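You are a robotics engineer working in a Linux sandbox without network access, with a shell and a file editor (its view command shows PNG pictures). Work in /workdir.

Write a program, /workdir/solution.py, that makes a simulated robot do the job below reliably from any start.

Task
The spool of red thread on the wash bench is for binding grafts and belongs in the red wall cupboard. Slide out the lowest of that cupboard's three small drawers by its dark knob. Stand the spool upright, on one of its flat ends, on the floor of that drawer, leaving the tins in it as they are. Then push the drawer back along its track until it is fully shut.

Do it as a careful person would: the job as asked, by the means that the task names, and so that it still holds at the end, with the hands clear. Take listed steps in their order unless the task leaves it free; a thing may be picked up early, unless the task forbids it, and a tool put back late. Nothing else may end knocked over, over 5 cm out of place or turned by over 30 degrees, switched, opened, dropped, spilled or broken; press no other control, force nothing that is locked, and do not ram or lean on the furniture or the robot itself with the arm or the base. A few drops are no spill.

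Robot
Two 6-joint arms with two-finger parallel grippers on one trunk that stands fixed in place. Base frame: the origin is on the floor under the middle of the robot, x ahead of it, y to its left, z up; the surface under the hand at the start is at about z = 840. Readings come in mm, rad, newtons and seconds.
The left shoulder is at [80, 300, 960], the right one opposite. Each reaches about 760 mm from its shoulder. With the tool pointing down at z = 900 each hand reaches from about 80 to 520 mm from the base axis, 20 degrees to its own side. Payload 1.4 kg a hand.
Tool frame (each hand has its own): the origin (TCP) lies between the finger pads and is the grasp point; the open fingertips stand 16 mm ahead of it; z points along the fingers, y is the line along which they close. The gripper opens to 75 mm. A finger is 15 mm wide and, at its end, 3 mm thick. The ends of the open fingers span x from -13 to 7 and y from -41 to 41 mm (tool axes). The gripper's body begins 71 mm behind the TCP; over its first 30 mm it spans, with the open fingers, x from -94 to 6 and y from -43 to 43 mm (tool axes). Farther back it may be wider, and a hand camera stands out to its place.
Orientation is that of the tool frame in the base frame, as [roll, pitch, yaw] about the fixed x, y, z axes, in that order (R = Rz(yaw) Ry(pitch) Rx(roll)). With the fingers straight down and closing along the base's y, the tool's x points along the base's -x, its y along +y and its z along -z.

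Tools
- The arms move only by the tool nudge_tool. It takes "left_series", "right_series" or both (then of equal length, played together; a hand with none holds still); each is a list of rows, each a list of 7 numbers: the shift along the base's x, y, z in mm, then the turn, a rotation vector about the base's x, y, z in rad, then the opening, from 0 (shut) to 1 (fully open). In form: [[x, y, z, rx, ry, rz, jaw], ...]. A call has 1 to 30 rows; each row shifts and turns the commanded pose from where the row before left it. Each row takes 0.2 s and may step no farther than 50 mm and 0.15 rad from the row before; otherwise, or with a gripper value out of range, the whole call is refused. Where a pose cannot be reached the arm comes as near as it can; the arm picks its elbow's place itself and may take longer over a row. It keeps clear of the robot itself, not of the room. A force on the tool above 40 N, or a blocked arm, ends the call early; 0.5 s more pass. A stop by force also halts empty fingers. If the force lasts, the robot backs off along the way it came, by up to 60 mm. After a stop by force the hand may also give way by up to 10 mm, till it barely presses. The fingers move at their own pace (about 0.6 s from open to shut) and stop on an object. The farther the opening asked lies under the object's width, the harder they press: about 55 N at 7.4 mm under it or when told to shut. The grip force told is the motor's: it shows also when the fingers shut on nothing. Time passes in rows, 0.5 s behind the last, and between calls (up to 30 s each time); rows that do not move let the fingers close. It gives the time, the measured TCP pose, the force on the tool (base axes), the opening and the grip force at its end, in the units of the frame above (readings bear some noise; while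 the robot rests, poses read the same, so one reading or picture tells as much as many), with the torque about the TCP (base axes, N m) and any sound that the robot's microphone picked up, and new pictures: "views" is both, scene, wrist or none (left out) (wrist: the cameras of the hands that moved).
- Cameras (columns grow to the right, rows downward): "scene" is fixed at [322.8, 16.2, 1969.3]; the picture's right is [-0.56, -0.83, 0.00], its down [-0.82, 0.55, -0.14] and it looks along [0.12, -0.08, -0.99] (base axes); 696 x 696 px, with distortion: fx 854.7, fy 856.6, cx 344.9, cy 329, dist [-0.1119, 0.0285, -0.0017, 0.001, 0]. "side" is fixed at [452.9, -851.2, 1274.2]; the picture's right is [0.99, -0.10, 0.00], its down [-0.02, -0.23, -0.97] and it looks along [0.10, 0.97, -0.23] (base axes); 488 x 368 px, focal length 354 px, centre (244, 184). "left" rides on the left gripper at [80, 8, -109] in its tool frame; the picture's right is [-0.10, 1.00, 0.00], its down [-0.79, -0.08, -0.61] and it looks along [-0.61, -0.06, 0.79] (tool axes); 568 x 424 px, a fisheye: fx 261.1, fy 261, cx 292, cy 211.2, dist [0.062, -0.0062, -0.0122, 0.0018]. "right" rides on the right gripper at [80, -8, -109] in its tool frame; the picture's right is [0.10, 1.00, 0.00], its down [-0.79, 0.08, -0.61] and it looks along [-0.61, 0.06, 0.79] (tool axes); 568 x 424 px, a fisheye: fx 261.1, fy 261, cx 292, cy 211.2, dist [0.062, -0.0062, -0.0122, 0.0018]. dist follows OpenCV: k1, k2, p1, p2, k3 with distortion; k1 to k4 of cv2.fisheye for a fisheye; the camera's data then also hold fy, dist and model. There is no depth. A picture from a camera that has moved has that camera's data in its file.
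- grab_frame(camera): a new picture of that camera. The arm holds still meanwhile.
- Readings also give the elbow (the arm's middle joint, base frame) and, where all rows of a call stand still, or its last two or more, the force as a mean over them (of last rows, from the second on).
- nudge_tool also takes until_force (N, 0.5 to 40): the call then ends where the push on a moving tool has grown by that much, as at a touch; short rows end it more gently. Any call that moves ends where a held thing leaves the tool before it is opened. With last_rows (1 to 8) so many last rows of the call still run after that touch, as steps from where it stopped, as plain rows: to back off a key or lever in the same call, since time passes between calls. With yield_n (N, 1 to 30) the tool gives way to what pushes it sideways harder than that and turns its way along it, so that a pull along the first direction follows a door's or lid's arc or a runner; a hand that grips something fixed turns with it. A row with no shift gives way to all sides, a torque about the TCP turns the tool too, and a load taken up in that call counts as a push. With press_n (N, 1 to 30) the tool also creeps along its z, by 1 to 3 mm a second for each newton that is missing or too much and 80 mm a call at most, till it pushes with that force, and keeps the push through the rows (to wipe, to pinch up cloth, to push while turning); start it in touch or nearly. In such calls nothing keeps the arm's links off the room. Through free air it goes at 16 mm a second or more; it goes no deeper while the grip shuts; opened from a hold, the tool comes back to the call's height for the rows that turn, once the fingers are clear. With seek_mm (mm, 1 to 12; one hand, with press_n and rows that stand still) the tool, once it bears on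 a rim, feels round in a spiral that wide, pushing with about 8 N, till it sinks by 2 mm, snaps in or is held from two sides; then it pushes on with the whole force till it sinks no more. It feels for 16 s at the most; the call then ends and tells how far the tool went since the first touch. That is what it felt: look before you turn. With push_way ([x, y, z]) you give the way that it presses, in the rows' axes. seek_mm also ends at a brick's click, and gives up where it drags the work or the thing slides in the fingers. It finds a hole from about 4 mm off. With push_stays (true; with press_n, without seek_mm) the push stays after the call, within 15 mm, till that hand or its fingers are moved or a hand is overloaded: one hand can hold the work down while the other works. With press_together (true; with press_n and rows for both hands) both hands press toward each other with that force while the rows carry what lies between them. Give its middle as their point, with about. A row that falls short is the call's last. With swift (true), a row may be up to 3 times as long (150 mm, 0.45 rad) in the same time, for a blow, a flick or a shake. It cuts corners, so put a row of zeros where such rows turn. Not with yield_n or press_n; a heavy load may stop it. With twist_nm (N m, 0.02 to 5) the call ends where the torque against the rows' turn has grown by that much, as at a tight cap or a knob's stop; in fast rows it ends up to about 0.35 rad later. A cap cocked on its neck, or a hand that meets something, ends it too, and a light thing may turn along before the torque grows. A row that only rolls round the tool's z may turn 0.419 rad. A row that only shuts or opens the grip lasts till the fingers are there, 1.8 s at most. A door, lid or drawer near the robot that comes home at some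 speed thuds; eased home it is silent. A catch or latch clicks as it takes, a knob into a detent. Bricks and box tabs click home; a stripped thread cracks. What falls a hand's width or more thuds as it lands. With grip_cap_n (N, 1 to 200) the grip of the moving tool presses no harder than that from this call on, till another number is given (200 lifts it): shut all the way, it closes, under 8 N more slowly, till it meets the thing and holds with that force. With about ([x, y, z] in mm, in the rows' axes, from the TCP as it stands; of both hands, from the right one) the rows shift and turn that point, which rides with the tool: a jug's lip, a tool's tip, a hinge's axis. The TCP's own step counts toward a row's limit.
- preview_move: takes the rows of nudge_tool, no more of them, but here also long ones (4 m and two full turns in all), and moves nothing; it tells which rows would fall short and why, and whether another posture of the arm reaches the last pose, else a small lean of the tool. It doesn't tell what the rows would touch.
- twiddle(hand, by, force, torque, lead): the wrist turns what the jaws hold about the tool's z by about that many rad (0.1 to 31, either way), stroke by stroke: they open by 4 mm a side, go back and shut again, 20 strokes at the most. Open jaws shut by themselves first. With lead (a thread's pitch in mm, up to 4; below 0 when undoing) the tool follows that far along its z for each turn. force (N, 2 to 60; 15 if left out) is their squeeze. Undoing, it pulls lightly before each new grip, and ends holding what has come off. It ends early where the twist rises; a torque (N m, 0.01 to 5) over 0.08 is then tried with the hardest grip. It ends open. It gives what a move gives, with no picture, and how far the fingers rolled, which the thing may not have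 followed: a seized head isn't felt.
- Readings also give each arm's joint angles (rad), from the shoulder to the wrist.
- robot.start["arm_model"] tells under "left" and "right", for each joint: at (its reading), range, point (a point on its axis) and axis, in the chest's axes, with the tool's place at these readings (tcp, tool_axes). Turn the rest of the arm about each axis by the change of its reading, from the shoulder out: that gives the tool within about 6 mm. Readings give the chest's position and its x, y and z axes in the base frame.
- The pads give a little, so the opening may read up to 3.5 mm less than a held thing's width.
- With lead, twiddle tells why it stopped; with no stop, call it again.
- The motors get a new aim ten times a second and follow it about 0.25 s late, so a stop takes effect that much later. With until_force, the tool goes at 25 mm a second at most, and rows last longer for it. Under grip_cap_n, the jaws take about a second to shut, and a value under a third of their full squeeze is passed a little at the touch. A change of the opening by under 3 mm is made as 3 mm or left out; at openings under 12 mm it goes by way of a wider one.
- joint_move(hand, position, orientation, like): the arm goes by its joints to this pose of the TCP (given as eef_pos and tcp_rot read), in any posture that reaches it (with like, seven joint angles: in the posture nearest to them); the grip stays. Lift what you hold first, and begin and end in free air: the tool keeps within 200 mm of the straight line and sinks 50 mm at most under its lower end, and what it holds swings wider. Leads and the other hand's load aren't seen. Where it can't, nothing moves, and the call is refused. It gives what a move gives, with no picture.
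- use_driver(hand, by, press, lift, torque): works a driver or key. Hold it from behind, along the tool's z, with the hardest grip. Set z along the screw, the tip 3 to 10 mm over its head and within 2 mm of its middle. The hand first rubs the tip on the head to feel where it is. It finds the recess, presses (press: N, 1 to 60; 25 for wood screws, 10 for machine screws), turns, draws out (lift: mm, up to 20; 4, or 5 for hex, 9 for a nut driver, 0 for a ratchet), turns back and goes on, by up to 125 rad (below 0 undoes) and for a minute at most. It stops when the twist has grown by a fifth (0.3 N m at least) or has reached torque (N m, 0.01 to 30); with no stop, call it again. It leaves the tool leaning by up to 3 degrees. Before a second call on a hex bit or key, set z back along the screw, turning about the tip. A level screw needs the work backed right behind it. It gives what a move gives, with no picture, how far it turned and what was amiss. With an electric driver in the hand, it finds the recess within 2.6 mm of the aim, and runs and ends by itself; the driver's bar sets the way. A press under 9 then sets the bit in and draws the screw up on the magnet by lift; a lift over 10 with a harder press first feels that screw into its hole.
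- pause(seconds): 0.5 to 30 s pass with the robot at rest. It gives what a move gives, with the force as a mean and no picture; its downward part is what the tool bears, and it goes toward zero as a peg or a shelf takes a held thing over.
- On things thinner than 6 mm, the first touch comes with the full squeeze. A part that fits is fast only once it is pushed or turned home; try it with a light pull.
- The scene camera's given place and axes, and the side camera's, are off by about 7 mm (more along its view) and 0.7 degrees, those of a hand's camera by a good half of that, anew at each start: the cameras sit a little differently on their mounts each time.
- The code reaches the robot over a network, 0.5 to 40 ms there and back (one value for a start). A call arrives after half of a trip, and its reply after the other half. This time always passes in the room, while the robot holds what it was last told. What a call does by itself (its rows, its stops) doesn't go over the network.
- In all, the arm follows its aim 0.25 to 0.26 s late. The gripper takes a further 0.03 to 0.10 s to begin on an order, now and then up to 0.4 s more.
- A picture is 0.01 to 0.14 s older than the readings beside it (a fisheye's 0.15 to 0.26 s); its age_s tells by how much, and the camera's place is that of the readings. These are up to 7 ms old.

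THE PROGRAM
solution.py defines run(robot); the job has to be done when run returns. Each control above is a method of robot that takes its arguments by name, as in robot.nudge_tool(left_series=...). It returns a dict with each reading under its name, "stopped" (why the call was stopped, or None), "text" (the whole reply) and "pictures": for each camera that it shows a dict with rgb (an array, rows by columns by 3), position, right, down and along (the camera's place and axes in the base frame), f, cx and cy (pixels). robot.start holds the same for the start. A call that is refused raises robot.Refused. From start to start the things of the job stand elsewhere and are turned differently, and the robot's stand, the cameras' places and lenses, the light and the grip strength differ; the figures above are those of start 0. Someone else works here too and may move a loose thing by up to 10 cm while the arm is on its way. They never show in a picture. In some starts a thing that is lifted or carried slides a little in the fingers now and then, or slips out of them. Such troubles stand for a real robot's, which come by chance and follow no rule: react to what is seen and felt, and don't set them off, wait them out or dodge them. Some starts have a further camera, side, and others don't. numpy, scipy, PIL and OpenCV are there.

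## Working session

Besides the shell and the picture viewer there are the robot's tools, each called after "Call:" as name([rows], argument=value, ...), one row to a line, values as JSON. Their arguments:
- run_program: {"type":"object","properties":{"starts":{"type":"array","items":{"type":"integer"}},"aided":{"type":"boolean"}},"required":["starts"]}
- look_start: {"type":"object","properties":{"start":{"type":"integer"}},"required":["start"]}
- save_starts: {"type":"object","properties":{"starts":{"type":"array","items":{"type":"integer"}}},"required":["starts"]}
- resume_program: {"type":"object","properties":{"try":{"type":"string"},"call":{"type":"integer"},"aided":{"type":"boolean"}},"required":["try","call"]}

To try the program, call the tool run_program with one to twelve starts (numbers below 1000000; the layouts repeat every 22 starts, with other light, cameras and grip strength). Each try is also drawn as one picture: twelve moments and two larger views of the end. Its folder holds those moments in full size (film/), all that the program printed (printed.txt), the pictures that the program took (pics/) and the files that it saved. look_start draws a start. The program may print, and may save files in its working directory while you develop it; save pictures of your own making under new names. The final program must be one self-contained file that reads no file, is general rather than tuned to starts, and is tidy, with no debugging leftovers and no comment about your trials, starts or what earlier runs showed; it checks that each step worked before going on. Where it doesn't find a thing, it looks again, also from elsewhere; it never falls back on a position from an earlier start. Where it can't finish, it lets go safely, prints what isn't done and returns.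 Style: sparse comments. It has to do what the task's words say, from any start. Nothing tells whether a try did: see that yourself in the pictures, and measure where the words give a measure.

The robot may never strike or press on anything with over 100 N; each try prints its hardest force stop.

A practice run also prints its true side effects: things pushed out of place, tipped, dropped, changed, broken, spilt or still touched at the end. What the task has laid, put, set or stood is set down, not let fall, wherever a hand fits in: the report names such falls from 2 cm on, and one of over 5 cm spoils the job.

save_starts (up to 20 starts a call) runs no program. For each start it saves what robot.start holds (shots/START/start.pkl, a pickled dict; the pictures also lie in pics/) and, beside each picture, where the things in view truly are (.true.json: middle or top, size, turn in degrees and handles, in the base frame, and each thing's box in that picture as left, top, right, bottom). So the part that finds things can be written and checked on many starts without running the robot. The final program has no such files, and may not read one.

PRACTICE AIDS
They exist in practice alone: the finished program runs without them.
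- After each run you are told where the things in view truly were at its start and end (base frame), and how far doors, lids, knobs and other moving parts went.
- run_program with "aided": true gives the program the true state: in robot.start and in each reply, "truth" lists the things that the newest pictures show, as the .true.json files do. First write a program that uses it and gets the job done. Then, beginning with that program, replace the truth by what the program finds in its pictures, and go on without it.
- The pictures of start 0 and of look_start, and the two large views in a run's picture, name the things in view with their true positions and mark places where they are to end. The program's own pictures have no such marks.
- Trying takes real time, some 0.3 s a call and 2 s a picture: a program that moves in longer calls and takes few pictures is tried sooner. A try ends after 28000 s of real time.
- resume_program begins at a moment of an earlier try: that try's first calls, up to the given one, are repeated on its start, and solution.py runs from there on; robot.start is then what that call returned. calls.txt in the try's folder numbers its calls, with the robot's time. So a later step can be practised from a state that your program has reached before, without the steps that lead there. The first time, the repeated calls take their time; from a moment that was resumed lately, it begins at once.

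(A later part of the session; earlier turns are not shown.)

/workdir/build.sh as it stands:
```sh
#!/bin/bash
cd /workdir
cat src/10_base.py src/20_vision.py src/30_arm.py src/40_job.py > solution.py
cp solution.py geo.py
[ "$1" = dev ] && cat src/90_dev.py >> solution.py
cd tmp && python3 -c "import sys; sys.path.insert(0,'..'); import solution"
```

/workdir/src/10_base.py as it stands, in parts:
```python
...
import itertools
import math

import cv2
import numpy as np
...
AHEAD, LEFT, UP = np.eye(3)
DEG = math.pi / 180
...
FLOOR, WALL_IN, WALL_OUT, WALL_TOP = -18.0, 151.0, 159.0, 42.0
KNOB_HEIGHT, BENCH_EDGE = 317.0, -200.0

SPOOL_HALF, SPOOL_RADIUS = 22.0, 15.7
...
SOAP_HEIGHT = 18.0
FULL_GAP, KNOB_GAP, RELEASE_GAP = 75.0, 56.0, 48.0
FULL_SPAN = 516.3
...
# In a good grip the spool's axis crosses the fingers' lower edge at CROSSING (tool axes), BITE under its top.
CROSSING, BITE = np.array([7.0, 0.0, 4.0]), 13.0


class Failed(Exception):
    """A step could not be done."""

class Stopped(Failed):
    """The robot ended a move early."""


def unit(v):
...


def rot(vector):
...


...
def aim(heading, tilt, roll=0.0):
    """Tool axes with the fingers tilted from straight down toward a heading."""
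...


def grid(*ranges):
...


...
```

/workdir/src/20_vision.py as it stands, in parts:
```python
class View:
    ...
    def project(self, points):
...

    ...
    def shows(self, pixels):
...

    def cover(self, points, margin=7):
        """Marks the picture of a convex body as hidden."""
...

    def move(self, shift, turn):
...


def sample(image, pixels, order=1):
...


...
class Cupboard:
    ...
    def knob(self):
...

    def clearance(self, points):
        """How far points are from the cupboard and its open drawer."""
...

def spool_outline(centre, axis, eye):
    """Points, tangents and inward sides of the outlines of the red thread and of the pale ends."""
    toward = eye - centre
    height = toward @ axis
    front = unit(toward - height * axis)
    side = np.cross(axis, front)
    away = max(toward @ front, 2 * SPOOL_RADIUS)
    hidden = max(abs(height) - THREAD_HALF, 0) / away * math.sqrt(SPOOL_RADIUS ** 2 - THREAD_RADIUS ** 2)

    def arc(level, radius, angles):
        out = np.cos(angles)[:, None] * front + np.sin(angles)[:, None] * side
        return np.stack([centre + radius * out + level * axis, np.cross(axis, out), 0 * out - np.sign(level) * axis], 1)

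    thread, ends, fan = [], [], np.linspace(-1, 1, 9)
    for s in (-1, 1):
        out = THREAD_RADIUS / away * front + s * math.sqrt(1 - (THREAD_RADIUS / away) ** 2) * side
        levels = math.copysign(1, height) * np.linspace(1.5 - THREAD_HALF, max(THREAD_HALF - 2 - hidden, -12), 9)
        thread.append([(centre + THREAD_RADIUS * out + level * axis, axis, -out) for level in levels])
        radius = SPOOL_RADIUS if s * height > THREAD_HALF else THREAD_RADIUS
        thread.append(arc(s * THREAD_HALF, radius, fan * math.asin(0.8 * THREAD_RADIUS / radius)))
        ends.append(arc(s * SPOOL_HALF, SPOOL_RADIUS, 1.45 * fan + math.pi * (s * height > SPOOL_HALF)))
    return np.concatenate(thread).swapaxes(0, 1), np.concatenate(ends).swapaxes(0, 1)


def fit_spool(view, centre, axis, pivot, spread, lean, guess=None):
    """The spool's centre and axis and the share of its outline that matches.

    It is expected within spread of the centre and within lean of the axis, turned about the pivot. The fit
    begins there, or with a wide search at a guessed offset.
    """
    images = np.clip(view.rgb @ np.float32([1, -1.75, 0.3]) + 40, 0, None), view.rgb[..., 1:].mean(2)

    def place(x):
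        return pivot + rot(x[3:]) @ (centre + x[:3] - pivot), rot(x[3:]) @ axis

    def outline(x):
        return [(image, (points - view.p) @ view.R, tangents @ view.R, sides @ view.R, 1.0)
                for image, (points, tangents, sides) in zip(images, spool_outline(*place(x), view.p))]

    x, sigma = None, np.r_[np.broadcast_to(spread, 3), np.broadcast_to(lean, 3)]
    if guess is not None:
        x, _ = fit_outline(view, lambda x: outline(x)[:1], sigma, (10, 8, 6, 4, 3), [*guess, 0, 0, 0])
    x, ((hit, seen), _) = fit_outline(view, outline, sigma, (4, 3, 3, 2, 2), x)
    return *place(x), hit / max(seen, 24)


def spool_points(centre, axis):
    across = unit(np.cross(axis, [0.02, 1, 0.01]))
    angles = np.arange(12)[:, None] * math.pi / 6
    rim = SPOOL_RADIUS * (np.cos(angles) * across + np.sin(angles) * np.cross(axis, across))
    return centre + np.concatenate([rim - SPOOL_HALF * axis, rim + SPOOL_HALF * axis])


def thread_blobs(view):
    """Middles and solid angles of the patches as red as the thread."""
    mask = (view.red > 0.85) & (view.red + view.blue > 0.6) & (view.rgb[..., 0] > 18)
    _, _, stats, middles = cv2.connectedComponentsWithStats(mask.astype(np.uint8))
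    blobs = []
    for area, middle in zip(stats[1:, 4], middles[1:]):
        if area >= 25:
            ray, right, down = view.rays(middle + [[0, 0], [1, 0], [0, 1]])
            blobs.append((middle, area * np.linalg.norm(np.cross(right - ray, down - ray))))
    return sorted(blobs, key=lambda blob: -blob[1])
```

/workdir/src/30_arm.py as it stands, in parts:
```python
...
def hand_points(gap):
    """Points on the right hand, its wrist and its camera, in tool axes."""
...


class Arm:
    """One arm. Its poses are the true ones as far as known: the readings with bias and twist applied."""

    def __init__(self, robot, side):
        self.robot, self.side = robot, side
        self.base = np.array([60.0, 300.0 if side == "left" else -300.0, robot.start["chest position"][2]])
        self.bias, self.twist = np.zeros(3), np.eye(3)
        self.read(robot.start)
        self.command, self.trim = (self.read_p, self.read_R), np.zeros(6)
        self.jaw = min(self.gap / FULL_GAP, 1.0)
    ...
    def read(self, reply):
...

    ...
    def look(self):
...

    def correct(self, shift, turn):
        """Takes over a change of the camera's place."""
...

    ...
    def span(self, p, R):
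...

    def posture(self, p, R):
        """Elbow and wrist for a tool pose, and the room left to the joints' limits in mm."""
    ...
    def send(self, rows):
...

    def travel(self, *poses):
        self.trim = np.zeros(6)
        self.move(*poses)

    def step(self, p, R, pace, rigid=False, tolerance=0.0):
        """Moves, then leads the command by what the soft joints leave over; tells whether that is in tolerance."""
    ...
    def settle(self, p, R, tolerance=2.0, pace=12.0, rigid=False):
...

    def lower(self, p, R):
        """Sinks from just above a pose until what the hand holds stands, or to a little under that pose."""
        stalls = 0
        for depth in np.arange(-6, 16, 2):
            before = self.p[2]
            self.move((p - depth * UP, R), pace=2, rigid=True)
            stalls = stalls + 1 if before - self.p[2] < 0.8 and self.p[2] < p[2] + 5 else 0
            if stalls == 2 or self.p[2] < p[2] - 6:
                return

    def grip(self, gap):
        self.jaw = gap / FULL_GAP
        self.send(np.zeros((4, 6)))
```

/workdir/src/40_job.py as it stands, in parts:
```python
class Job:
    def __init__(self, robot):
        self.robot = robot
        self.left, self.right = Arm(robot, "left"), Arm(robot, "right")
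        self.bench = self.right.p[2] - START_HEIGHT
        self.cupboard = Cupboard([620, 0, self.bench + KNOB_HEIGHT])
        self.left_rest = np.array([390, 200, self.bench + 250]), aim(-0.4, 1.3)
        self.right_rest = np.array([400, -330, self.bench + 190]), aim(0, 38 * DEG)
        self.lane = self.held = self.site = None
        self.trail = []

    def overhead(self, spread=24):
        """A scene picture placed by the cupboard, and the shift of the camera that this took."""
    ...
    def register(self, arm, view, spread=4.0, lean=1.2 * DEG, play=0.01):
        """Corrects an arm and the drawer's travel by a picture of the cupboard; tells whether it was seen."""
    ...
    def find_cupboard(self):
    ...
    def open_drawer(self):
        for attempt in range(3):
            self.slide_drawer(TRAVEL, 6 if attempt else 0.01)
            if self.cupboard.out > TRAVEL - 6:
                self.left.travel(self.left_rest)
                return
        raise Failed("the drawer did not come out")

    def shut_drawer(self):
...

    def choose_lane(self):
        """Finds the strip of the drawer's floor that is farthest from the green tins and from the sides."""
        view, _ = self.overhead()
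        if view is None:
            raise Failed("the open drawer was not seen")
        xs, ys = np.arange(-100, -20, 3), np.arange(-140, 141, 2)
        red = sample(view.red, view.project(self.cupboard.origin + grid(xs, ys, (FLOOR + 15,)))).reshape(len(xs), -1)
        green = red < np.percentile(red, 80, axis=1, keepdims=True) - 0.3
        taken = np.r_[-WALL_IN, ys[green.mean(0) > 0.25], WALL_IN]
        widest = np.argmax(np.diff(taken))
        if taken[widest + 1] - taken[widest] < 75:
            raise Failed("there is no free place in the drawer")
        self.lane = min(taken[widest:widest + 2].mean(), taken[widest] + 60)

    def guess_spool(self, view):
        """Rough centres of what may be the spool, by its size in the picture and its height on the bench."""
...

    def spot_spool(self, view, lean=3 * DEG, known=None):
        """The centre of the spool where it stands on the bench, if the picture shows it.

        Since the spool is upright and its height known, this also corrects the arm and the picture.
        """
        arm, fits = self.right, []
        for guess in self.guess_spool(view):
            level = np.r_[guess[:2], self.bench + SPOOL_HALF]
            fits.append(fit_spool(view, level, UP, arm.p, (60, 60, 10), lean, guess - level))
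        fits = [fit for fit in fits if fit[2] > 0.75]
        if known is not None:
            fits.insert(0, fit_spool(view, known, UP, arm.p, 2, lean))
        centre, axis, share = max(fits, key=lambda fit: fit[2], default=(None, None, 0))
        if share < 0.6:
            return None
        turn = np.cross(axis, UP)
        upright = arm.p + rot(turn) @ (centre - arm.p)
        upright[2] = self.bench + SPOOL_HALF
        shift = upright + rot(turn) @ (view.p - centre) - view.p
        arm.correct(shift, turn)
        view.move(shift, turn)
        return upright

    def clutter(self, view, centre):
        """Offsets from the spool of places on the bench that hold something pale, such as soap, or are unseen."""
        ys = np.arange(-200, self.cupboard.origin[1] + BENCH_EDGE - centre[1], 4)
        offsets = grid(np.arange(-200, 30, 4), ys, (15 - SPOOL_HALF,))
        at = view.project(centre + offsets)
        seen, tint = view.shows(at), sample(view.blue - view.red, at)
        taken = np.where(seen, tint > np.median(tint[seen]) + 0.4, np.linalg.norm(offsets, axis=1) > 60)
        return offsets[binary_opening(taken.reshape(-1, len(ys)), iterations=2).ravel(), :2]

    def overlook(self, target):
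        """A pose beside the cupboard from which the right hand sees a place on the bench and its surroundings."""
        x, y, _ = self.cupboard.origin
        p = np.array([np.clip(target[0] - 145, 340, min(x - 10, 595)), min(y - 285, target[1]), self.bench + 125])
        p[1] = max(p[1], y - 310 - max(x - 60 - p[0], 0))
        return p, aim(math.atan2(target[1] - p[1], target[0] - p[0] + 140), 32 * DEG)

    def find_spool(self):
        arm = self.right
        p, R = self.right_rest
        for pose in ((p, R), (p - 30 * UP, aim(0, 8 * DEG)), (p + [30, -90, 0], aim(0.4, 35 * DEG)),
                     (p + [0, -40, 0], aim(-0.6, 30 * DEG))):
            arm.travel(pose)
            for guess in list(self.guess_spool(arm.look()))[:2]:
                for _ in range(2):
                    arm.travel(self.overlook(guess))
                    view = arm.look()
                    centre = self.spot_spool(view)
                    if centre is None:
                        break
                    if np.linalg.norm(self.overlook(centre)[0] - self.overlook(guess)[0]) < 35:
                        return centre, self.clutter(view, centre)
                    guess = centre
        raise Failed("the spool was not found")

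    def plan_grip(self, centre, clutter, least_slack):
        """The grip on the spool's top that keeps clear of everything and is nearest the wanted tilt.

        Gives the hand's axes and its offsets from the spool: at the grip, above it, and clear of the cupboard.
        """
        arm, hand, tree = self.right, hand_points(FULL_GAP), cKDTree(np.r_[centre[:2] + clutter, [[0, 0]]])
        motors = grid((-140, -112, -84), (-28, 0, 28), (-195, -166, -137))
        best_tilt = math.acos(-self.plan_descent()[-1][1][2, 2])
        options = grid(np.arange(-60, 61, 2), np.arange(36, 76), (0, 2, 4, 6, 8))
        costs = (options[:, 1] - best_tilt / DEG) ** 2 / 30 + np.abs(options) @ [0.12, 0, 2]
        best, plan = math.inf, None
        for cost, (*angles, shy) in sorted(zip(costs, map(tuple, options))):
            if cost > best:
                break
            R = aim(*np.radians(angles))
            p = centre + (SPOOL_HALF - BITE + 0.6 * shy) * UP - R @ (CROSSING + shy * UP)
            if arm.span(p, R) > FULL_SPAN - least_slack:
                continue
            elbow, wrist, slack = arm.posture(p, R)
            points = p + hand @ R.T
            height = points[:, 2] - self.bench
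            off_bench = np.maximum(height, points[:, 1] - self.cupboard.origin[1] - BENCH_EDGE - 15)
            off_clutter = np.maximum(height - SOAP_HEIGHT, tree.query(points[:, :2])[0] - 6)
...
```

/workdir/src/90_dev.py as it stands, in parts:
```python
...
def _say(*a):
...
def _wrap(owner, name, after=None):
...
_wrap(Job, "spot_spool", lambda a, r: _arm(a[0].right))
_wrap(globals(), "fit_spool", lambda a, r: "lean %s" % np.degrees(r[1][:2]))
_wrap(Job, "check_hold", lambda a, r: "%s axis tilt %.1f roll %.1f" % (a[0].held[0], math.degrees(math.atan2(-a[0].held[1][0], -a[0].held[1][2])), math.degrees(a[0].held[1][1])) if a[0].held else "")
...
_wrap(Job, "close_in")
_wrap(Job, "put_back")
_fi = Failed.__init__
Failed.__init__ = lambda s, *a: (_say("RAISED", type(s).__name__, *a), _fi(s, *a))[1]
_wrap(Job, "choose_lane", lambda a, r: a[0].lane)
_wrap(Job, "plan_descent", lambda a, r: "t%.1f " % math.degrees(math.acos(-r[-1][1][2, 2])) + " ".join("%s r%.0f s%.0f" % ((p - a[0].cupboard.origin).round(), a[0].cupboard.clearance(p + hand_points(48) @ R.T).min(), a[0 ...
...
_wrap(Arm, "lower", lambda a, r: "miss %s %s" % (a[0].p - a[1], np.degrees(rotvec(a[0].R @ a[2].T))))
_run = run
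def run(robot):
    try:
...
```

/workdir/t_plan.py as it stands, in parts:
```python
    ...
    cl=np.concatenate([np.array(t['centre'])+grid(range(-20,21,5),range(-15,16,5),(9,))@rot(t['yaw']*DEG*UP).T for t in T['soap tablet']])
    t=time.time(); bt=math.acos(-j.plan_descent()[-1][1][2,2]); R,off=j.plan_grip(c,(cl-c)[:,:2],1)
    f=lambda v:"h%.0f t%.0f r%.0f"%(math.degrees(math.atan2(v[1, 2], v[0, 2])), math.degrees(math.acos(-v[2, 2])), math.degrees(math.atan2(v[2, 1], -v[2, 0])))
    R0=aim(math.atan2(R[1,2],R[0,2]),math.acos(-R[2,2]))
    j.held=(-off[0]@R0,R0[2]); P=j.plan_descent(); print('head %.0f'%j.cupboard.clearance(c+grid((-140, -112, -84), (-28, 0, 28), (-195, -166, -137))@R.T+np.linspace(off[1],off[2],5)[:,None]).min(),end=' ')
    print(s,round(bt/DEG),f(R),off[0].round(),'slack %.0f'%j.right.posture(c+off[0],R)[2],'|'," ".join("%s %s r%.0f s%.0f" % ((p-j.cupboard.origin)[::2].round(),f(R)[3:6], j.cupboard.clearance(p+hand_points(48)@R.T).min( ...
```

```bash
cd /workdir && cp -r src old/src4 && python3 - <<'E'
p='src/40_job.py'; s=open(p).read()
def between(s,a,b,new):
    i=s.index(a); j=s.index(b,i) if b else len(s)
    return s[:i]+new+s[j:]
s=s.replace('''        self.lane = self.held = self.site = None
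        self.trail = []
''','''        self.lane = self.leaves = self.held = None
        self.trail, self.carried = [], False

    @property
    def edge(self):
        return self.cupboard.origin[1] + BENCH_LEFT

    def over_bench(self, height):
        """Rows and columns of points over the part of the bench that the right hand reaches."""
        xs, ys = self.cupboard.origin[0] + np.arange(BENCH_FRONT, BENCH_BACK, 4), self.edge - np.arange(0, 360, 4)
        return grid(xs, ys, (self.bench + height,)).reshape(len(xs), -1, 3)
''')
s=between(s,'    def choose_lane(self):','    def guess_spool','''    def survey(self):
        """Finds the plant's leaves, and a strip of the drawer's floor that is clear of the green tins."""
        view, _ = self.overhead()
        if view is None:
            raise Failed("the open drawer was not seen")
        places = self.over_bench(170)
        at = view.project(places)
        seen, red, blue = view.shows(at), sample(view.red, at), sample(view.blue, at)
        green = seen & (red < np.median(red[seen]) - 0.55) & (blue < np.median(blue[seen]) + 0.2)
        self.leaves = cKDTree(places[green, :2])

        xs, ys = np.arange(-100, -20, 3), np.arange(-140, 141, 2)
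        red = sample(view.red, view.project(self.cupboard.origin + grid(xs, ys, (FLOOR + 15,)))).reshape(len(xs), -1)
        green = red < np.percentile(red, 80, axis=1, keepdims=True) - 0.3
        taken = np.r_[-WALL_IN, ys[green.mean(0) > 0.25], WALL_IN]
        widest = np.argmax(np.diff(taken))
        if taken[widest + 1] - taken[widest] < 75:
            raise Failed("there is no free place in the drawer")
        self.lane = min(taken[widest:widest + 2].mean(), taken[widest] + 60)

''')
s=between(s,'    def spot_spool(','    def overlook','''    def spot_spool(self, view, lean=3 * DEG, known=None):
        """The spool as it stands or lies on the bench, if the picture shows it.

        Since the bench is level and its height known, this also corrects the arm and the picture.
        """
        arm = self.right

        def on_bench(centre, axis):
            return Spool(np.r_[centre[:2], self.bench + (SPOOL_HALF if axis[2] else SPOOL_RADIUS)], axis)

        def fit(spool, spread, guess=None):
            pivot, leans = (arm.p, lean) if spool.upright else (spool.centre, np.radians([0.3, 0.3, 20]))
            return fit_spool(view, spool, pivot, spread, leans, None if guess is None else guess - spool.centre)

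        fits, guesses = [] if known is None else [fit(known, 2)], list(self.guess_spool(view))
        for axes in ([UP], [rot(k * 30 * DEG * UP)[0] for k in range(6)]):
            found = [fit(on_bench(guess, axis), (60, 60, 10), guess) for guess in guesses for axis in axes]
            fits += [(spool, share) for spool, share in found if share > 0.75]
            if any(share > 0.85 for _, share in fits):
                break
        spool, share = max(fits, key=lambda fit: fit[1], default=(None, 0))
        if share < 0.6:
            return None
        axis = UP if spool.upright else unit(spool.axis * [1, 1, 0])
        turn = np.cross(spool.axis, axis)
        resting = on_bench(arm.p + rot(turn) @ (spool.centre - arm.p), axis)
        shift = resting.centre + rot(turn) @ (view.p - spool.centre) - view.p
        arm.correct(shift, turn)
        view.move(shift, turn)
        return resting

    def follow(self, spool, lean, limit):
        """Measures the spool again from where the hand is."""
        seen = self.spot_spool(self.right.look(), lean, spool)
        if seen is None or seen.upright != spool.upright or math.dist(seen.centre, spool.centre) > limit:
            raise Missed("the spool did not stay in its place")
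        return seen

    def clutter(self, view, spool):
        """Places on the bench that hold something pale, such as soap, or are hidden and not beside the spool."""
        places = self.over_bench(15)
        at = view.project(places)
        seen, tint = view.shows(at), sample(view.blue - view.red, at)
        taken = np.where(seen, tint > np.median(tint[seen]) + 0.4, np.linalg.norm(places - spool, axis=-1) > 60)
        return places[binary_opening(taken, iterations=2), :2]

    def bench_room(self, points, clutter):
        """How far points keep from the bench and the clutter on it."""
        height = points[:, 2] - self.bench
        off_bench = np.maximum(height, points[:, 1] - self.edge - 15)
        off_clutter = np.maximum(height - SOAP_HEIGHT, clutter.query(points[:, :2])[0] - 6)
        return min(off_bench.min(), off_clutter.min())

''')
s=between(s,'    def find_spool(',None,'''    def find_spool(self):
        """The spool, and the offsets from it of the clutter on the bench."""
        arm = self.right
        p, R = self.right_rest
        for pose in ((p, R), (p - 30 * UP, aim(0, 8 * DEG)), (p + [30, -90, 0], aim(0.4, 35 * DEG)),
                     (p + [0, -40, 0], aim(-0.6, 30 * DEG))):
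            arm.travel(pose)
            for guess in list(self.guess_spool(arm.look()))[:2]:
                for _ in range(2):
                    arm.travel(self.overlook(guess))
                    view = arm.look()
                    spool = self.spot_spool(view)
                    if spool is None:
                        break
                    if math.dist(self.overlook(spool.centre)[0], self.overlook(guess)[0]) < 35:
                        return spool, self.clutter(view, spool.centre) - spool.centre[:2]
                    guess = spool.centre
        raise Failed("the spool was not found on the bench")

    def grip_options(self, spool):
        """Ways to grip the spool, the best first: cost, heading, tilt, the end that is held, and the crossing."""
        if spool.upright:
            wanted = math.acos(-self.plan_descent()[-1][1][2, 2]) / DEG
            options = [((tilt - wanted) ** 2 / 30 + 0.12 * abs(heading) + 2 * shy, heading, tilt,
                        (SPOOL_HALF - BITE + 0.6 * shy) * UP, CROSSING + shy * UP)
                       for heading, tilt, shy in grid(range(-60, 61, 2), range(36, 76), range(0, 9, 2))]
        else:
            ends = [(end, math.atan2(-end[1], -end[0]) / DEG) for end in (spool.axis, -spool.axis)]
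            options = [((tilt - 46) ** 2 / 10 + (heading - along) ** 2 / 60 + 0.05 * abs(heading), heading, tilt,
                        (SPOOL_HALF - BITE) * end, LYING_CROSSING)
                       for heading, tilt in grid(range(-90, 91, 2), range(36, 56)) for end, along in ends
                       if abs(heading - along) < 35]
        return sorted(options, key=lambda option: option[0])

    def plan_grip(self, spool, clutter, least_slack):
        """The best grip that keeps clear of everything.

        Gives the hand's axes and its offsets from the spool: at the grip, above it, and clear of the cupboard.
        """
        arm, hand, clutter = self.right, hand_points(FULL_GAP), cKDTree(spool.centre[:2] + clutter)
        best, plan = math.inf, None
        for cost, heading, tilt, end, crossing in self.grip_options(spool):
            if cost > best:
                break
            R = aim(heading * DEG, tilt * DEG)
            p = spool.centre + end - R @ crossing
            if arm.span(p, R) > FULL_SPAN - least_slack:
                continue
            elbow, wrist, slack = arm.posture(p, R)
            points, motors = p + hand @ R.T, p + WRIST_MOTOR @ R.T
            room = self.bench_room(points, clutter)
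            if room < 4 or slack < least_slack:
                continue
            lift = max(30, 30 + self.bench - points[:, 2].min())
            back = -unit(R[:, 2] * [1, 1, 0])
            above = lift * UP + np.clip(arm.span(p + lift * UP, R) - arm.span(p, R), 0, 15) * back
            clear = above + 25 * UP + 28 * back - np.clip(p[1] - self.edge + 130, 0, 30) * LEFT
            swept = np.r_[np.linspace(0 * above, above, 3), np.linspace(above, clear, 5)][:, None]
            headroom = min(self.cupboard.clearance(motors + swept).min(),
                           self.cupboard.clearance(np.linspace(elbow + 50 * UP, wrist, 8) + swept).min() - 38)
            off_leaves = self.leaves.query(np.r_[points[points[:, 2] > self.bench + 60], motors][:, :2])[0].min()
            cost += 4 * max(11 - room, 0) + 3 * max(8 - slack, 0) + max(50 - headroom, 0) ** 2 / 60
            cost += max(20 - off_leaves, 0)
            if headroom > 6 and cost < best:
                best, plan = cost, (R, p - spool.centre + [0 * above, above, clear])
        if plan is None:
            raise Cramped("there is no room to grip the spool")
        return plan

    def check_hold(self, view):
        """Measures where the spool sits in the hand."""
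        arm = self.right
        if arm.gap < 20:
            raise Missed("the spool slipped from the fingers")
        spool = self.held.moved(arm.p, arm.R)
        fits = [fit_spool(view, spool, arm.p, 5, 6 * DEG, k * spool.axis) for k in (0, -5, 5, -10)]
        seen, share = max(fits, key=lambda fit: fit[1])
        if share > 0.6:
            spool, self.held = seen, seen.moved(-arm.p @ arm.R, arm.R.T)
        view.cover(spool.rims())

    def back_out(self):
        """Takes the right hand out through the poses by which it came."""
        while self.trail:
            p, R, rigid = self.trail[-1]
            self.right.settle(p, R, 8 if rigid else 30, 8 if rigid else 22, rigid)
            self.trail.pop()

    def close_in(self, spool, clutter):
        """Brings the open fingers round the spool, and gives it as last seen."""
        arm = self.right
        R, (grip, above, clear) = self.plan_grip(spool, clutter, -15)
        arm.travel((spool.centre + clear, R))
        for attempt in range(5):
            spool = self.follow(spool, (1 if attempt else 3) * DEG, 25)
            over = spool.centre + above
            if attempt == 0 or arm.posture(spool.centre + grip, R)[2] < 1:
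                R, (grip, above, clear) = self.plan_grip(spool, clutter, 1)
            elif math.dist(over, arm.p) < 4 and abs(arm.span(over, R) - arm.span(arm.p, arm.R)) < 3:
                break
            self.trail = [(spool.centre + clear, R, False)]
            arm.settle(spool.centre + above, R, 3)
        self.trail.append((spool.centre + above, R, True))
        for offset in (0.35 * above + 0.65 * grip, grip, grip):
            if math.dist(spool.centre + offset, arm.p) > 2.5:
                arm.settle(spool.centre + offset, R, rigid=True)
                if spool.upright and (arm.p + arm.R @ arm.mount)[2] > self.bench + 10:
                    spool = self.follow(spool, 0.3 * DEG, 12)
        flange = spool.centre + (SPOOL_HALF - 4) * UP
        if math.dist(spool.centre + grip, arm.p) > 9 or (flange - arm.p) @ arm.R[:, 2] > 13:
            raise Missed("the fingers did not get round the spool")
        return spool

    def draw_nearer(self, spool, clutter):
        """Slides an upright spool toward the robot with the shut fingers on its top, which reach farther."""
        arm, R = self.right, aim(0, 75 * DEG, -90 * DEG)
        touch = SPOOL_HALF * UP + 9 * AHEAD - R @ [0, 3, 16]
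        way = min(45, -clutter[(np.abs(clutter[:, 1]) < 25) & (clutter[:, 0] < 0), 0].max(initial=-100) - 35)
        if not spool.upright or way < 10 or arm.span(spool.centre + touch, R) > FULL_SPAN + 10:
            raise Failed("the spool is out of the fingers' reach")
        arm.jaw = 0.0
        for offset in ([-35, 0, 60], [0, 0, 25], [0, 0, 15]):
            self.trail = [(spool.centre + touch + [-way, 0, 60], R, False)]
            arm.settle(spool.centre + touch + offset, R, 3, 20)
            spool = self.follow(spool, 2 * DEG, 25)
        arm.lower(spool.centre + touch, R)
        arm.shift(-way * AHEAD, pace=3)
        self.trail.append((arm.p + 25 * UP, R, True))

    def pick_spool(self):
        arm = self.right
        arm.jaw = 1.0
        spool, clutter = self.find_spool()
        try:
            spool = self.close_in(spool, clutter)
        except Cramped:
            self.back_out()
            self.draw_nearer(spool, clutter)
            raise
        arm.grip(0)
        if not 24 < arm.gap < 35:
            arm.grip(FULL_GAP)
            raise Missed("the fingers did not close on the spool")
        centre, axis = spool.moved(-arm.p @ arm.R, arm.R.T)
        self.held = Spool(centre * [1, 0, 1], unit(axis * [1, 0, 1]))
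        self.back_out()
        self.check_hold(arm.look())

    def set_down(self):
        """Stands the spool on a free part of the bench near the robot, where the readings need no correction."""
        arm = self.right
        arm.bias, arm.twist = np.zeros(3), np.eye(3)
        arm.travel(self.right_rest)
        view = arm.look()
        self.check_hold(view)
        clutter = cKDTree(self.clutter(view, arm.p))
        places = grid(range(440, 561, 10), self.edge - np.arange(70, 261, 10))
        off_middle = np.linalg.norm(places - places.mean(0), axis=1)
        place = places[np.argmax(np.minimum(clutter.query(places)[0], 110) - 0.05 * off_middle)]
        options = []
        for heading, tilt in grid((0, -90), range(-50, 66)) * DEG:
            R = aim(heading, tilt)
            spool = self.held.moved(0, R)
            p = np.r_[place - spool.centre[:2], self.bench - spool.rims()[:, 2].min()]
            if self.bench_room(p + hand_points(FULL_GAP) @ R.T, clutter) > 10 and arm.posture(p, R)[2] > 10:
                options.append((abs(spool.axis[2]), p, R))
        if not options:
            raise Failed("there is no place to set the spool down")
        _, p, R = max(options, key=lambda option: option[0])
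        arm.travel((p + 110 * UP, R))
        self.trail = [(p + 110 * UP, R, False), (p + 30 * UP, R, True)]
        arm.settle(p + 30 * UP, R, 4, 20)
        arm.lower(p, R, doubt=15)
        arm.grip(FULL_GAP)
        self.held = None
        self.back_out()

    def plan_descent(self, slacks=(8, 16, 30, 50)):
        """Poses that lower the spool to the drawer's floor with the elbow kept still.

        The camera hangs below the hand, so the drawer's front has to pass between it and the gripper's body.
        """
        arm, cupboard, heights = self.right, self.cupboard, np.arange(90, -1, -10)
        plans = []
        for tilt in np.arange(54, 79, 0.5) * DEG:
            axes = np.array([aim(0, tilt + 0.15 * DEG * height) for height in heights])
            up = axes[-1][2]
            spool = self.held or Spool(CROSSING - (SPOOL_HALF - BITE) * up, up)
            lean = math.acos(min(abs(spool.axis @ up), 1)) / DEG
            points = np.r_[hand_points(RELEASE_GAP), spool.rims()] @ axes.swapaxes(1, 2)
            for slack in slacks:
                path = cupboard.origin + grid((-35,), (self.lane,), FLOOR - (spool.rims() @ up).min() + heights)
                for _ in range(3):
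                    path[:, 0] -= (arm.span(path, axes) - FULL_SPAN + slack) / 0.8
                if lean < 22 and -80 < path[-1, 0] - cupboard.origin[0] < 0:
                    room = cupboard.clearance(path[:, None] + points).min()
                    plans.append((min(room, 12) - lean ** 2 / 100, room, list(zip(path, axes))))
        _, room, poses = max(plans, key=lambda plan: plan[0], default=(0, -1, None))
        if room < 0:
            raise Missed("the spool is not held so that it fits into the drawer")
        return poses

    def place_spool(self):
        """Carries the spool into the drawer and lets go once it stands on the floor."""
        arm, origin, R = self.right, self.cupboard.origin, aim(0, 86 * DEG)
        beside, over = origin + [-150, -285, 150], origin + [-130, self.lane, 150]
        self.plan_descent()
        arm.travel((np.r_[beside[:2], max(self.bench + 170, arm.p[2])], R), (beside, R))
        self.trail, self.carried = [(beside, R, False), (over, R, False)], True
        for stage, (spread, lean) in enumerate(((12, 3 * DEG), (4, 1.2 * DEG), (2.5, 0.7 * DEG))):
            pose = self.plan_descent()[0] if stage == 2 else (over + stage * np.array([35, 0, -15]), R)
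            arm.settle(*pose, tolerance=6 - stage, pace=20)
            view = arm.look()
            self.check_hold(view)
            if not self.register(arm, view, spread, lean, 3 - stage) and stage == 1:
                raise Failed("the open drawer was not seen")
        poses = self.plan_descent([FULL_SPAN - arm.span(arm.p, arm.R)])
        for before, pose in zip(poses, poses[1:-1]):
            self.trail.append((*before, True))
            arm.step(*pose, pace=6, rigid=True)
        self.trail.append((*poses[-2], True))
        arm.lower(*poses[-1])
        arm.grip(RELEASE_GAP)
        self.held = None

    def spool_stands(self):
        """Whether the scene camera shows the spool's round, pale top in the drawer."""
        view, _ = self.overhead()
        if view is None:
            return False
        tops = self.cupboard.origin + grid(np.arange(-105, 10, 2), np.arange(-135, 136, 2), (FLOOR + 2 * SPOOL_HALF,))
        ring = np.array([rot(k * math.pi / 8 * UP)[0] for k in range(16)])
        light = np.log(view.rgb[..., 1] + 6)
        inside, outside = (sample(light, view.project(tops[:, None] + (SPOOL_RADIUS + d) * ring)) for d in (-4, 4))
        return np.sort(inside - outside, 1)[:, 2].max() > 0.25

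    def free_right_hand(self):
        """Brings the right hand to its rest; a spool that is still in it goes back on the bench."""
        self.back_out()
        if self.right.gap < 20:
            self.held = None
        if self.held is not None:
            self.set_down()
        self.right.travel(self.right_rest)

    def stow_spool(self):
        """After a slip, a stop or a poor hold, it begins anew from what is seen."""
        trouble, failures = None, 0
        for _ in range(10):
            try:
                self.free_right_hand()
                if self.carried and self.spool_stands():
                    return
                self.pick_spool()
                self.place_spool()
            except Failed as reason:
                trouble, failures = reason, failures + (not isinstance(reason, Missed))
                if failures == 2:
                    break
        raise Failed(trouble or "it was not seen there")

    def run(self):
        """Does the job, and lists what is not done."""
        undone, mishaps = [], (Failed, self.robot.Refused)
        try:
            self.find_cupboard()
            self.open_drawer()
            self.survey()
            self.stow_spool()
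        except mishaps as reason:
            undone.append(f"the spool does not stand in the drawer ({reason})")
            for _ in range(2):
                with contextlib.suppress(*mishaps):
                    self.free_right_hand()
        try:
            if self.trail:
                raise Failed("the right hand is not clear of it")
            if self.cupboard.out > 2:
                self.shut_drawer()
        except mishaps as reason:
            undone.append(f"the drawer is not shut ({reason})")
        with contextlib.suppress(*mishaps):
            self.free_left_hand()
        return undone


def run(robot):
    undone = Job(robot).run()
    print("Not done: " + "; ".join(undone) if undone else "Done: the spool stands in the drawer, and that is shut.")
''')
s=s.replace('''                self.left.travel(self.left_rest)
                return
        raise Failed("the drawer did not come out")''','''                self.free_left_hand()
                return
        raise Failed("the drawer did not come out")''')
s=s.replace('''                self.left.travel(self.left_rest)
                return
        raise Failed("the drawer is not fully shut")
''','''                return
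        raise Failed("it did not go fully home")

    def free_left_hand(self):
        left = self.left
        if left.gap < 40:
            left.grip(KNOB_GAP)
        left.travel((np.r_[min(left.p[0], self.cupboard.knob[0] - 50), left.p[1:]], left.R), self.left_rest)
''')
open(p,'w').write(s)

p='src/10_base.py'; s=open(p).read()
s=s.replace('import math\n','import math\nfrom typing import NamedTuple\n')
s=s.replace('KNOB_HEIGHT, BENCH_EDGE = 317.0, -200.0','KNOB_HEIGHT, BENCH_LEFT, BENCH_FRONT, BENCH_BACK = 317.0, -200.0, -288.0, 240.0')
s=s.replace('''CROSSING, BITE = np.array([7.0, 0.0, 4.0]), 13.0
''','''CROSSING, LYING_CROSSING, BITE = np.array([7.0, 0.0, 4.0]), np.array([1.0, 0.0, 8.0]), 13.0
''')
s=s.replace('''class Stopped(Failed):
    """The robot ended a move early."""
''','''class Missed(Failed):
    """A step went wrong in a way that is worth a new try."""


class Stopped(Missed):
    """The robot ended a move early."""


class Cramped(Missed):
    """The hand can't grip the spool where it is."""
''')
open(p,'w').write(s)

p='src/20_vision.py'; s=open(p).read()
s=s.replace('def spool_outline(centre, axis, eye):','''class Spool(NamedTuple):
    centre: np.ndarray
    axis: np.ndarray

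    @property
    def upright(self):
        return self.axis[2] > 0.7

    def moved(self, p, R):
        return Spool(p + R @ self.centre, R @ self.axis)

    def rims(self):
        across = unit(np.cross(self.axis, [0.02, 1, 0.01]))
        angles = np.arange(12)[:, None] * math.pi / 6
        rim = SPOOL_RADIUS * (np.cos(angles) * across + np.sin(angles) * np.cross(self.axis, across))
        return self.centre + np.concatenate([rim - SPOOL_HALF * self.axis, rim + SPOOL_HALF * self.axis])


def spool_outline(centre, axis, eye):''')
s=between(s,'def spool_points(','def thread_blobs','')
s=s.replace('''def fit_spool(view, centre, axis, pivot, spread, lean, guess=None):
    """The spool's centre and axis and the share of its outline that matches.

    It is expected within spread of the centre and within lean of the axis, turned about the pivot. The fit
    begins there, or with a wide search at a guessed offset.''','''def fit_spool(view, expected, pivot, spread, lean, guess=None):
    """The spool as the picture shows it, and the share of its outline that matches.

    It may be shifted from the expected place by about spread, and turned about the pivot by about lean. The
    fit begins at that place, or with a wide search at a guessed offset.''')
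s=s.replace('''        return pivot + rot(x[3:]) @ (centre + x[:3] - pivot), rot(x[3:]) @ axis
''','''        return expected.moved(pivot + rot(x[3:]) @ (x[:3] - pivot), rot(x[3:]))
''')
s=s.replace('return *place(x), hit / max(seen, 24)','return place(x), hit / max(seen, 24)')
open(p,'w').write(s)

p='src/30_arm.py'; s=open(p).read()
s=s.replace('''class Arm:
''','''WRIST_MOTOR = grid((-140, -112, -84), (-28, 0, 28), (-195, -166, -137))


class Arm:
''')
s=s.replace('''    def travel(self, *poses):''','''    def shift(self, offset, pace):
        """Moves the command by an offset, so that a push on something stays."""
        count = math.ceil(np.linalg.norm(offset) / pace)
        self.command = self.command[0] + offset, self.command[1]
        self.send([np.r_[offset / count, 0, 0, 0]] * count)

    def travel(self, *poses):''')
s=between(s,'    def lower(','    def grip(','''    def lower(self, p, R, doubt=5):
        """Sinks from above a pose until the hand meets something, which is expected within doubt of that pose."""
        stalls = 0
        for depth in np.arange(-doubt - 1, doubt + 11, 2):
            before = self.p[2]
            self.move((p - depth * UP, R), pace=2, rigid=True)
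            stalls = stalls + 1 if before - self.p[2] < 0.8 and self.p[2] < p[2] + doubt else 0
            if stalls >= 1.5 + doubt / 10 or self.p[2] < p[2] - doubt - 1:
                return

''')
open(p,'w').write(s)

p='src/90_dev.py'; s=open(p).read()
s=s.replace('"lean %s" % np.degrees(r[1][:2]))','"axis %s" % np.degrees(r[0][1]))').replace('_wrap(Job, "put_back")','_wrap(Job, "set_down")\n_wrap(Job, "draw_nearer")').replace('"choose_lane"','"survey"')
s=s.replace('_run = run\n','''import os as _os
if _os.path.exists("/workdir/hook.py"): exec(open("/workdir/hook.py").read())
_run = run
''')
open(p,'w').write(s)
E
sed -i 's/^\[ "$1" = dev \] && cat src\/90_dev.py >> solution.py/[ "$1" = dev ] \&\& cat src\/90_dev.py $2 >> solution.py/' build.sh
python3 - <<'E'
p='/workdir/src/90_dev.py'; s=open(p).read()
s=s.replace('''import os as _os
if _os.path.exists("/workdir/hook.py"): exec(open("/workdir/hook.py").read())
''','')
open(p,'w').write(s)
p='/workdir/t_plan.py'; s=open(p).read()
s=s.replace("j.plan_grip(c,(cl-c)[:,:2],1)","j.plan_grip(Spool(c,UP),(cl-c)[:,:2],1)").replace("j.held=(-off[0]@R0,R0[2])","j.held=Spool(-off[0]@R0,R0[2])")
s=s.replace("    t=time.time();","    j.leaves=cKDTree(np.array(T['pot of basil'][0]['centre'][:2])+[[r*math.cos(a),r*math.sin(a)] for r in (20,40,60,85) for a in np.arange(0,6.3,.1)] if 'pot of basil' in T else np.zeros((0,2)))\n    t=time.time();")
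open(p,'w').write(s)
E
./build.sh dev && python3 t_plan.py | cut -c1-60 | paste - -
```

```text
head 71 0 58 h0 t52 r0 [ 1.  0. 17.] slack 124 | [-64. 113.]	head 126 1 64 h2 t59 r0 [ 0.  0. 17.] slack 113 | [-57. 112.
head 138 2 64 h20 t59 r0 [ 0.  0. 17.] slack 115 | [-57. 112	head 47 3 64 h8 t52 r0 [ 1.  0. 17.] slack 145 | [-56. 114.]
head 127 4 64 h10 t59 r0 [ 0.  0. 17.] slack 90 | [-57. 112.	head 90 5 64 h0 t52 r0 [ 1.  0. 17.] slack 113 | [-55. 114.]
head 58 6 64 h-20 t59 r0 [ 0. -0. 17.] slack 58 | [-57. 112.	head 108 7 64 h0 t59 r0 [ 0.  0. 17.] slack 90 | [-57. 112.]
head 56 8 64 h28 t59 r0 [ 0.  0. 17.] slack 29 | [-54. 112.]	head 75 9 64 h0 t59 r0 [ 0.  0. 17.] slack 127 | [-57. 112.]
head 95 10 67 h0 t59 r0 [ 0.  0. 17.] slack 129 | [-47. 113.	head 48 11 67 h6 t59 r0 [ 0.  0. 17.] slack 118 | [-47. 113.
head 52 12 64 h0 t52 r0 [ 1.  0. 17.] slack 134 | [-55. 114.	head 9 13 58 h-14 t63 r0 [-7.  2. 25.] slack 6 | [-73. 121.]
head 70 14 64 h-10 t59 r0 [ 0. -0. 17.] slack 125 | [-57. 11	head 120 15 64 h20 t59 r0 [ 0.  0. 17.] slack 94 | [-57. 112
head 48 16 64 h0 t59 r0 [ 0.  0. 17.] slack 77 | [-57. 112.]	head 53 17 72 h0 t55 r0 [-4.  0. 24.] slack 9 | [-45. 119.] 
head 58 18 67 h-10 t59 r0 [ 0. -0. 17.] slack 111 | [-47. 11	head 65 19 72 h4 t56 r0 [-6. -0. 26.] slack 6 | [-44. 121.] 
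head 39 20 64 h-42 t58 r0 [ 0. -0. 17.] slack 13 | [-54. 113	head 76 21 58 h0 t52 r0 [ 1.  0. 17.] slack 141 | [-68. 113.
```

```bash
cd /workdir && python3 - <<'E'
p='src/40_job.py'; s=open(p).read()
s=s.replace('''            off_leaves = self.leaves.query(np.r_[points[points[:, 2] > self.bench + 60], motors][:, :2])[0].min()
            cost += 4 * max(11 - room, 0) + 3 * max(8 - slack, 0) + max(50 - headroom, 0) ** 2 / 60
            cost += max(20 - off_leaves, 0)
''','''            off_leaves, _ = self.leaves.query(np.r_[points[points[:, 2] > self.bench + 60], motors][:, :2])
            cost += 4 * max(11 - room, 0) + 3 * max(8 - slack, 0) + max(50 - headroom, 0) ** 2 / 60
            cost += np.sum(off_leaves < 6)
''')
open(p,'w').write(s)
E
cat > src/91_tip.py <<'E'

# ---- test rig: lays the spool on its side once, so that the recovery can be practised
_place = Job.place_spool
def _tip(self):
    if getattr(self, "tipped", False): return _place(self)
    self.tipped = True
    arm = self.right; rng = np.random.default_rng(int(abs(self.robot.start["pictures"]["scene"]["f"]) * 1000))
    c = self.held.moved(arm.p, arm.R).centre
    t = math.acos(-arm.R[2, 2]); h = rng.uniform(-30, 30) * DEG
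    xy = np.array([min(c[0] + 35, 690), min(c[1], self.edge - 90)])
    R = aim(h, t - 50 * DEG) if xy[0] < 600 else aim(h, 40 * DEG, rng.choice([-1, 1]) * 70 * DEG)
    sp = self.held.moved(0, R)
    p = np.r_[xy - sp.centre[:2], self.bench + max(8 - sp.rims()[:, 2].min(), 22 - (hand_points(44) @ R[2]).min())]
    arm.travel((p + 60 * UP, R)); arm.settle(p, R, 4); arm.grip(42); self.held = None
    arm.travel((p + 80 * UP, R)); _say("TIPPED")
    raise Missed("tipped for practice")
Job.place_spool = _tip
E
./build.sh dev src/91_tip.py && python3 t_plan.py | cut -c1-60 | sed -n '2p;21p'
```

```text
head 126 1 64 h2 t59 r0 [ 0.  0. 17.] slack 113 | [-57. 112.
head 152 20 64 h18 t58 r0 [ 0.  0. 17.] slack 45 | [-54. 113
```

Call:
run_program(starts=[303,0,4], aided=true)

```text
start 303: the program ran to its end; ended at 219 s after 136 calls; force stops 0; side effects: none; picture: runs/021_start303/film.png
truly, at the start (base frame, mm): grafting drawer middle [742.0, 20.0, 1158.0], slid to 0.0 (shut 0.0, open 158.0); thread spool middle [750.0, -241.0, 862.0], turned -160.0 degrees; soap tablet middle [583.0, -305.0, 849.0], turned -78.0 degrees; soap tablet middle [583.0, -250.0, 849.0], turned -90.0 degrees; well pump switch middle [526.0, 375.0, 752.0], turned to -30.0 degrees (shut -30.0, open 30.0); priming cock middle [565.0, 482.0, 830.0], turned to -0.0 degrees (shut 0.0, open 90.0); soap tablet middle [653.0, -305.0, 849.0], turned -54.0 degrees; soap tablet middle [653.0, -250.0, 849.0], turned -66.0 degrees; peg drawer middle [573.0, -406.0, 702.0], slid to 0.0 (shut 0.0, open 360.0); dish cloth middle [490.0, -566.0, 841.0], its own corners [[358.0, -494.0, 841.0], [359.0, -498.0, 843.0], [619.0, -498.0, 843.0], [620.0, -497.0, 841.0]], 53%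 lying open; pot of basil middle [760.0, -471.0, 965.0], turned -90.0 degrees
truly, at the end (base frame, mm): grafting drawer middle [742.0, 20.0, 1158.0], slid to 0.0 (shut 0.0, open 158.0); thread spool middle [781.0, -77.0, 1161.0], turned 146.0 degrees; soap tablet middle [583.0, -305.0, 849.0], turned -78.0 degrees; soap tablet middle [583.0, -250.0, 849.0], turned -90.0 degrees; dish cloth middle [490.0, -566.0, 841.0], its own corners [[358.0, -494.0, 841.0], [359.0, -498.0, 843.0], [619.0, -498.0, 843.0], [620.0, -497.0, 841.0]], 53% lying open; soap tablet middle [653.0, -305.0, 849.0], turned -54.0 degrees; soap tablet middle [648.0, -252.0, 849.0], turned -62.0 degrees; peg drawer middle [573.0, -406.0, 702.0], slid to 0.0 (shut 0.0, open 360.0); well pump switch middle [526.0, 375.0, 752.0], turned to -30.0 degrees (shut -30.0, open 30.0); pot of basil middle [760.0, -471.0, 965.0], turned -90.0 degrees; plant tag drawer middle [742.0, 20.0, 1247.0], slid to 0.0 (shut 0.0, open 158.0); priming cock middle [565.0, 482.0, 830.0], turned to -0.0 degrees (shut 0.0, open 90.0)
truly, parts that move: grafting drawer slides from 0 (shut) to 158 (open) mm: 0 at the start, 0 to 158.4 on the way, 0 at the end; well pump switch turns from -30 (shut) to 30 (open) degrees: -30 at the start, -30 to -30 on the way, -30 at the end; priming cock turns from 0 (shut) to 90 (open) degrees: -0 at the start, -0 to -0 on the way, -0 at the end; peg drawer slides from 0 (shut) to 360 (open) mm: 0 at the start, 0 to 0 on the way, 0 at the end; plant tag drawer slides from 0 (shut) to 158 (open) mm: 0 at the start, 0 to 0 on the way, 0 at the end; raffia drawer slides from 0 (shut) to 158 (open) mm: 0 at the start, 0 to 0 on the way, 0 at the end; button drawer slides from 0 (shut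) to 115 (open) mm: 0 at the start, 0 to 0 on the way, 0 at the end; elastic drawer slides from 0 (shut) to 115 (open) mm: 0 at the start, 0 to 0 on the way, 0 at the end
Done: the spool stands in the drawer, and that is shut.

start 0: the program ran to its end; ended at 251 s after 171 calls; force stops 0; side effects: thread spool tipped; picture: runs/021_start0/film.png
truly, at the start (base frame, mm): grafting drawer middle [692.0, -30.0, 1158.0], slid to 0.0 (shut 0.0, open 158.0); thread spool middle [549.0, -297.0, 862.0], turned 16.0 degrees; soap tablet middle [393.0, -300.0, 849.0], turned -66.0 degrees; soap tablet middle [393.0, -355.0, 849.0], turned -54.0 degrees; soap tablet middle [323.0, -300.0, 849.0], turned -90.0 degrees; soap tablet middle [323.0, -355.0, 849.0], turned -78.0 degrees; well pump switch middle [476.0, 325.0, 752.0], turned to -30.0 degrees (shut -30.0, open 30.0); priming cock middle [515.0, 432.0, 830.0], turned to -0.0 degrees (shut 0.0, open 90.0); peg drawer middle [523.0, -456.0, 702.0], slid to 0.0 (shut 0.0, open 360.0); dish cloth middle [440.0, -616.0, 841.0], its own corners [[308.0, -544.0, 841.0], [309.0, -548.0, 843.0], [569.0, -548.0, 843.0], [570.0, -547.0, 841.0]], 53% lying open; pot of basil middle [710.0, -521.0, 965.0], turned -90.0 degrees; suction valve middle [335.0, 600.0, 580.0], turned to 90.0 degrees (shut 0.0, open 90.0)
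truly, at the end (base frame, mm): grafting drawer middle [692.0, -30.0, 1158.0], slid to -0.0 (shut 0.0, open 158.0); thread spool middle [567.0, -334.0, 855.0], turned 103.0 degrees; soap tablet middle [393.0, -355.0, 849.0], turned -54.0 degrees; soap tablet middle [393.0, -300.0, 849.0], turned -66.0 degrees; soap tablet middle [323.0, -355.0, 849.0], turned -78.0 degrees; soap tablet middle [323.0, -300.0, 849.0], turned -90.0 degrees; dish cloth middle [440.0, -616.0, 841.0], its own corners [[308.0, -544.0, 841.0], [309.0, -548.0, 843.0], [569.0, -548.0, 843.0], [570.0, -547.0, 841.0]], 53% lying open; peg drawer middle [523.0, -456.0, 702.0], slid to 0.0 (shut 0.0, open 360.0); well pump switch middle [476.0, 325.0, 752.0], turned to -30.0 degrees (shut -30.0, open 30.0); pot of basil middle [710.0, -521.0, 965.0], turned -90.0 degrees; plant tag drawer middle [692.0, -30.0, 1247.0], slid to 0.0 (shut 0.0, open 158.0); button drawer middle [736.0, -333.0, 1276.0], slid to 0.0 (shut 0.0, open 115.0); raffia drawer middle [692.0, -30.0, 1335.0], slid to 0.0 (shut 0.0, open 158.0)
truly, parts that move: grafting drawer slides from 0 (shut) to 158 (open) mm: 0 at the start, 0 to 158.4 on the way, -0 at the end; well pump switch turns from -30 (shut) to 30 (open) degrees: -30 at the start, -30 to -30 on the way, -30 at the end; priming cock turns from 0 (shut) to 90 (open) degrees: -0 at the start, -0 to -0 on the way, -0 at the end; peg drawer slides from 0 (shut) to 360 (open) mm: 0 at the start, 0 to 0 on the way, 0 at the end; suction valve turns from 0 (shut) to 90 (open) degrees: 90 at the start, 90 to 90 on the way, 90 at the end; plant tag drawer slides from 0 (shut) to 158 (open) mm: 0 at the start, 0 to 0 on the way, 0 at the end; button drawer slides from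 0 (shut) to 115 (open) mm: 0 at the start, 0 to 0 on the way, 0 at the end; elastic drawer slides from 0 (shut) to 115 (open) mm: 0 at the start, 0 to 0 on the way, 0 at the end
Not done: the spool does not stand in the drawer (the spool did not stay in its place)

start 4: the program ran to its end; ended at 265 s after 170 calls; force stops 0; side effects: thread spool tipped; picture: runs/021_start4/film.png
truly, at the start (base frame, mm): grafting drawer middle [692.0, 20.0, 1158.0], slid to 0.0 (shut 0.0, open 158.0); thread spool middle [679.0, -305.0, 862.0], turned -140.0 degrees; soap tablet middle [420.0, -305.0, 849.0], turned -78.0 degrees; soap tablet middle [420.0, -250.0, 849.0], turned -90.0 degrees; soap tablet middle [490.0, -305.0, 849.0], turned -54.0 degrees; soap tablet middle [490.0, -250.0, 849.0], turned -66.0 degrees; well pump switch middle [476.0, 375.0, 752.0], turned to -30.0 degrees (shut -30.0, open 30.0); priming cock middle [515.0, 482.0, 830.0], turned to -0.0 degrees (shut 0.0, open 90.0); peg drawer middle [523.0, -406.0, 702.0], slid to 0.0 (shut 0.0, open 360.0); dish cloth middle [440.0, -566.0, 841.0], its own corners [[308.0, -494.0, 841.0], [309.0, -498.0, 843.0], [569.0, -498.0, 843.0], [570.0, -497.0, 841.0]], 53% lying open; pot of basil middle [710.0, -471.0, 965.0], turned -90.0 degrees
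truly, at the end (base frame, mm): grafting drawer middle [692.0, 20.0, 1158.0], slid to -0.0 (shut 0.0, open 158.0); thread spool middle [703.0, -308.0, 855.0], turned -39.0 degrees; soap tablet middle [420.0, -305.0, 849.0], turned -78.0 degrees; soap tablet middle [420.0, -250.0, 849.0], turned -90.0 degrees; soap tablet middle [490.0, -305.0, 849.0], turned -54.0 degrees; soap tablet middle [490.0, -250.0, 849.0], turned -66.0 degrees; dish cloth middle [440.0, -566.0, 841.0], its own corners [[308.0, -494.0, 841.0], [309.0, -498.0, 843.0], [569.0, -498.0, 843.0], [570.0, -497.0, 841.0]], 53% lying open; pot of basil middle [709.0, -471.0, 965.0], turned -90.0 degrees; plant tag drawer middle [692.0, 20.0, 1247.0], slid to 0.0 (shut 0.0, open 158.0); well pump switch middle [476.0, 375.0, 752.0], turned to -30.0 degrees (shut -30.0, open 30.0); priming cock middle [515.0, 482.0, 830.0], turned to -0.0 degrees (shut 0.0, open 90.0); button drawer middle [736.0, -283.0, 1276.0], slid to 0.0 (shut 0.0, open 115.0); raffia drawer middle [692.0, 20.0, 1335.0], slid to 0.0 (shut 0.0, open 158.0); elastic drawer middle [736.0, -398.0, 1276.0], slid to 0.0 (shut 0.0, open 115.0)
truly, parts that move: grafting drawer slides from 0 (shut) to 158 (open) mm: 0 at the start, 0 to 158.4 on the way, -0 at the end; well pump switch turns from -30 (shut) to 30 (open) degrees: -30 at the start, -30 to -30 on the way, -30 at the end; priming cock turns from 0 (shut) to 90 (open) degrees: -0 at the start, -0 to -0 on the way, -0 at the end; peg drawer slides from 0 (shut) to 360 (open) mm: 0 at the start, 0 to 0 on the way, 0 at the end; plant tag drawer slides from 0 (shut) to 158 (open) mm: 0 at the start, 0 to 0 on the way, 0 at the end; raffia drawer slides from 0 (shut) to 158 (open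) mm: 0 at the start, 0 to 0 on the way, 0 at the end; button drawer slides from 0 (shut) to 115 (open) mm: 0 at the start, 0 to 0 on the way, 0 at the end; elastic drawer slides from 0 (shut) to 115 (open) mm: 0 at the start, 0 to 0 on the way, 0 at the end
Not done: the spool does not stand in the drawer (the spool did not stay in its place)
```

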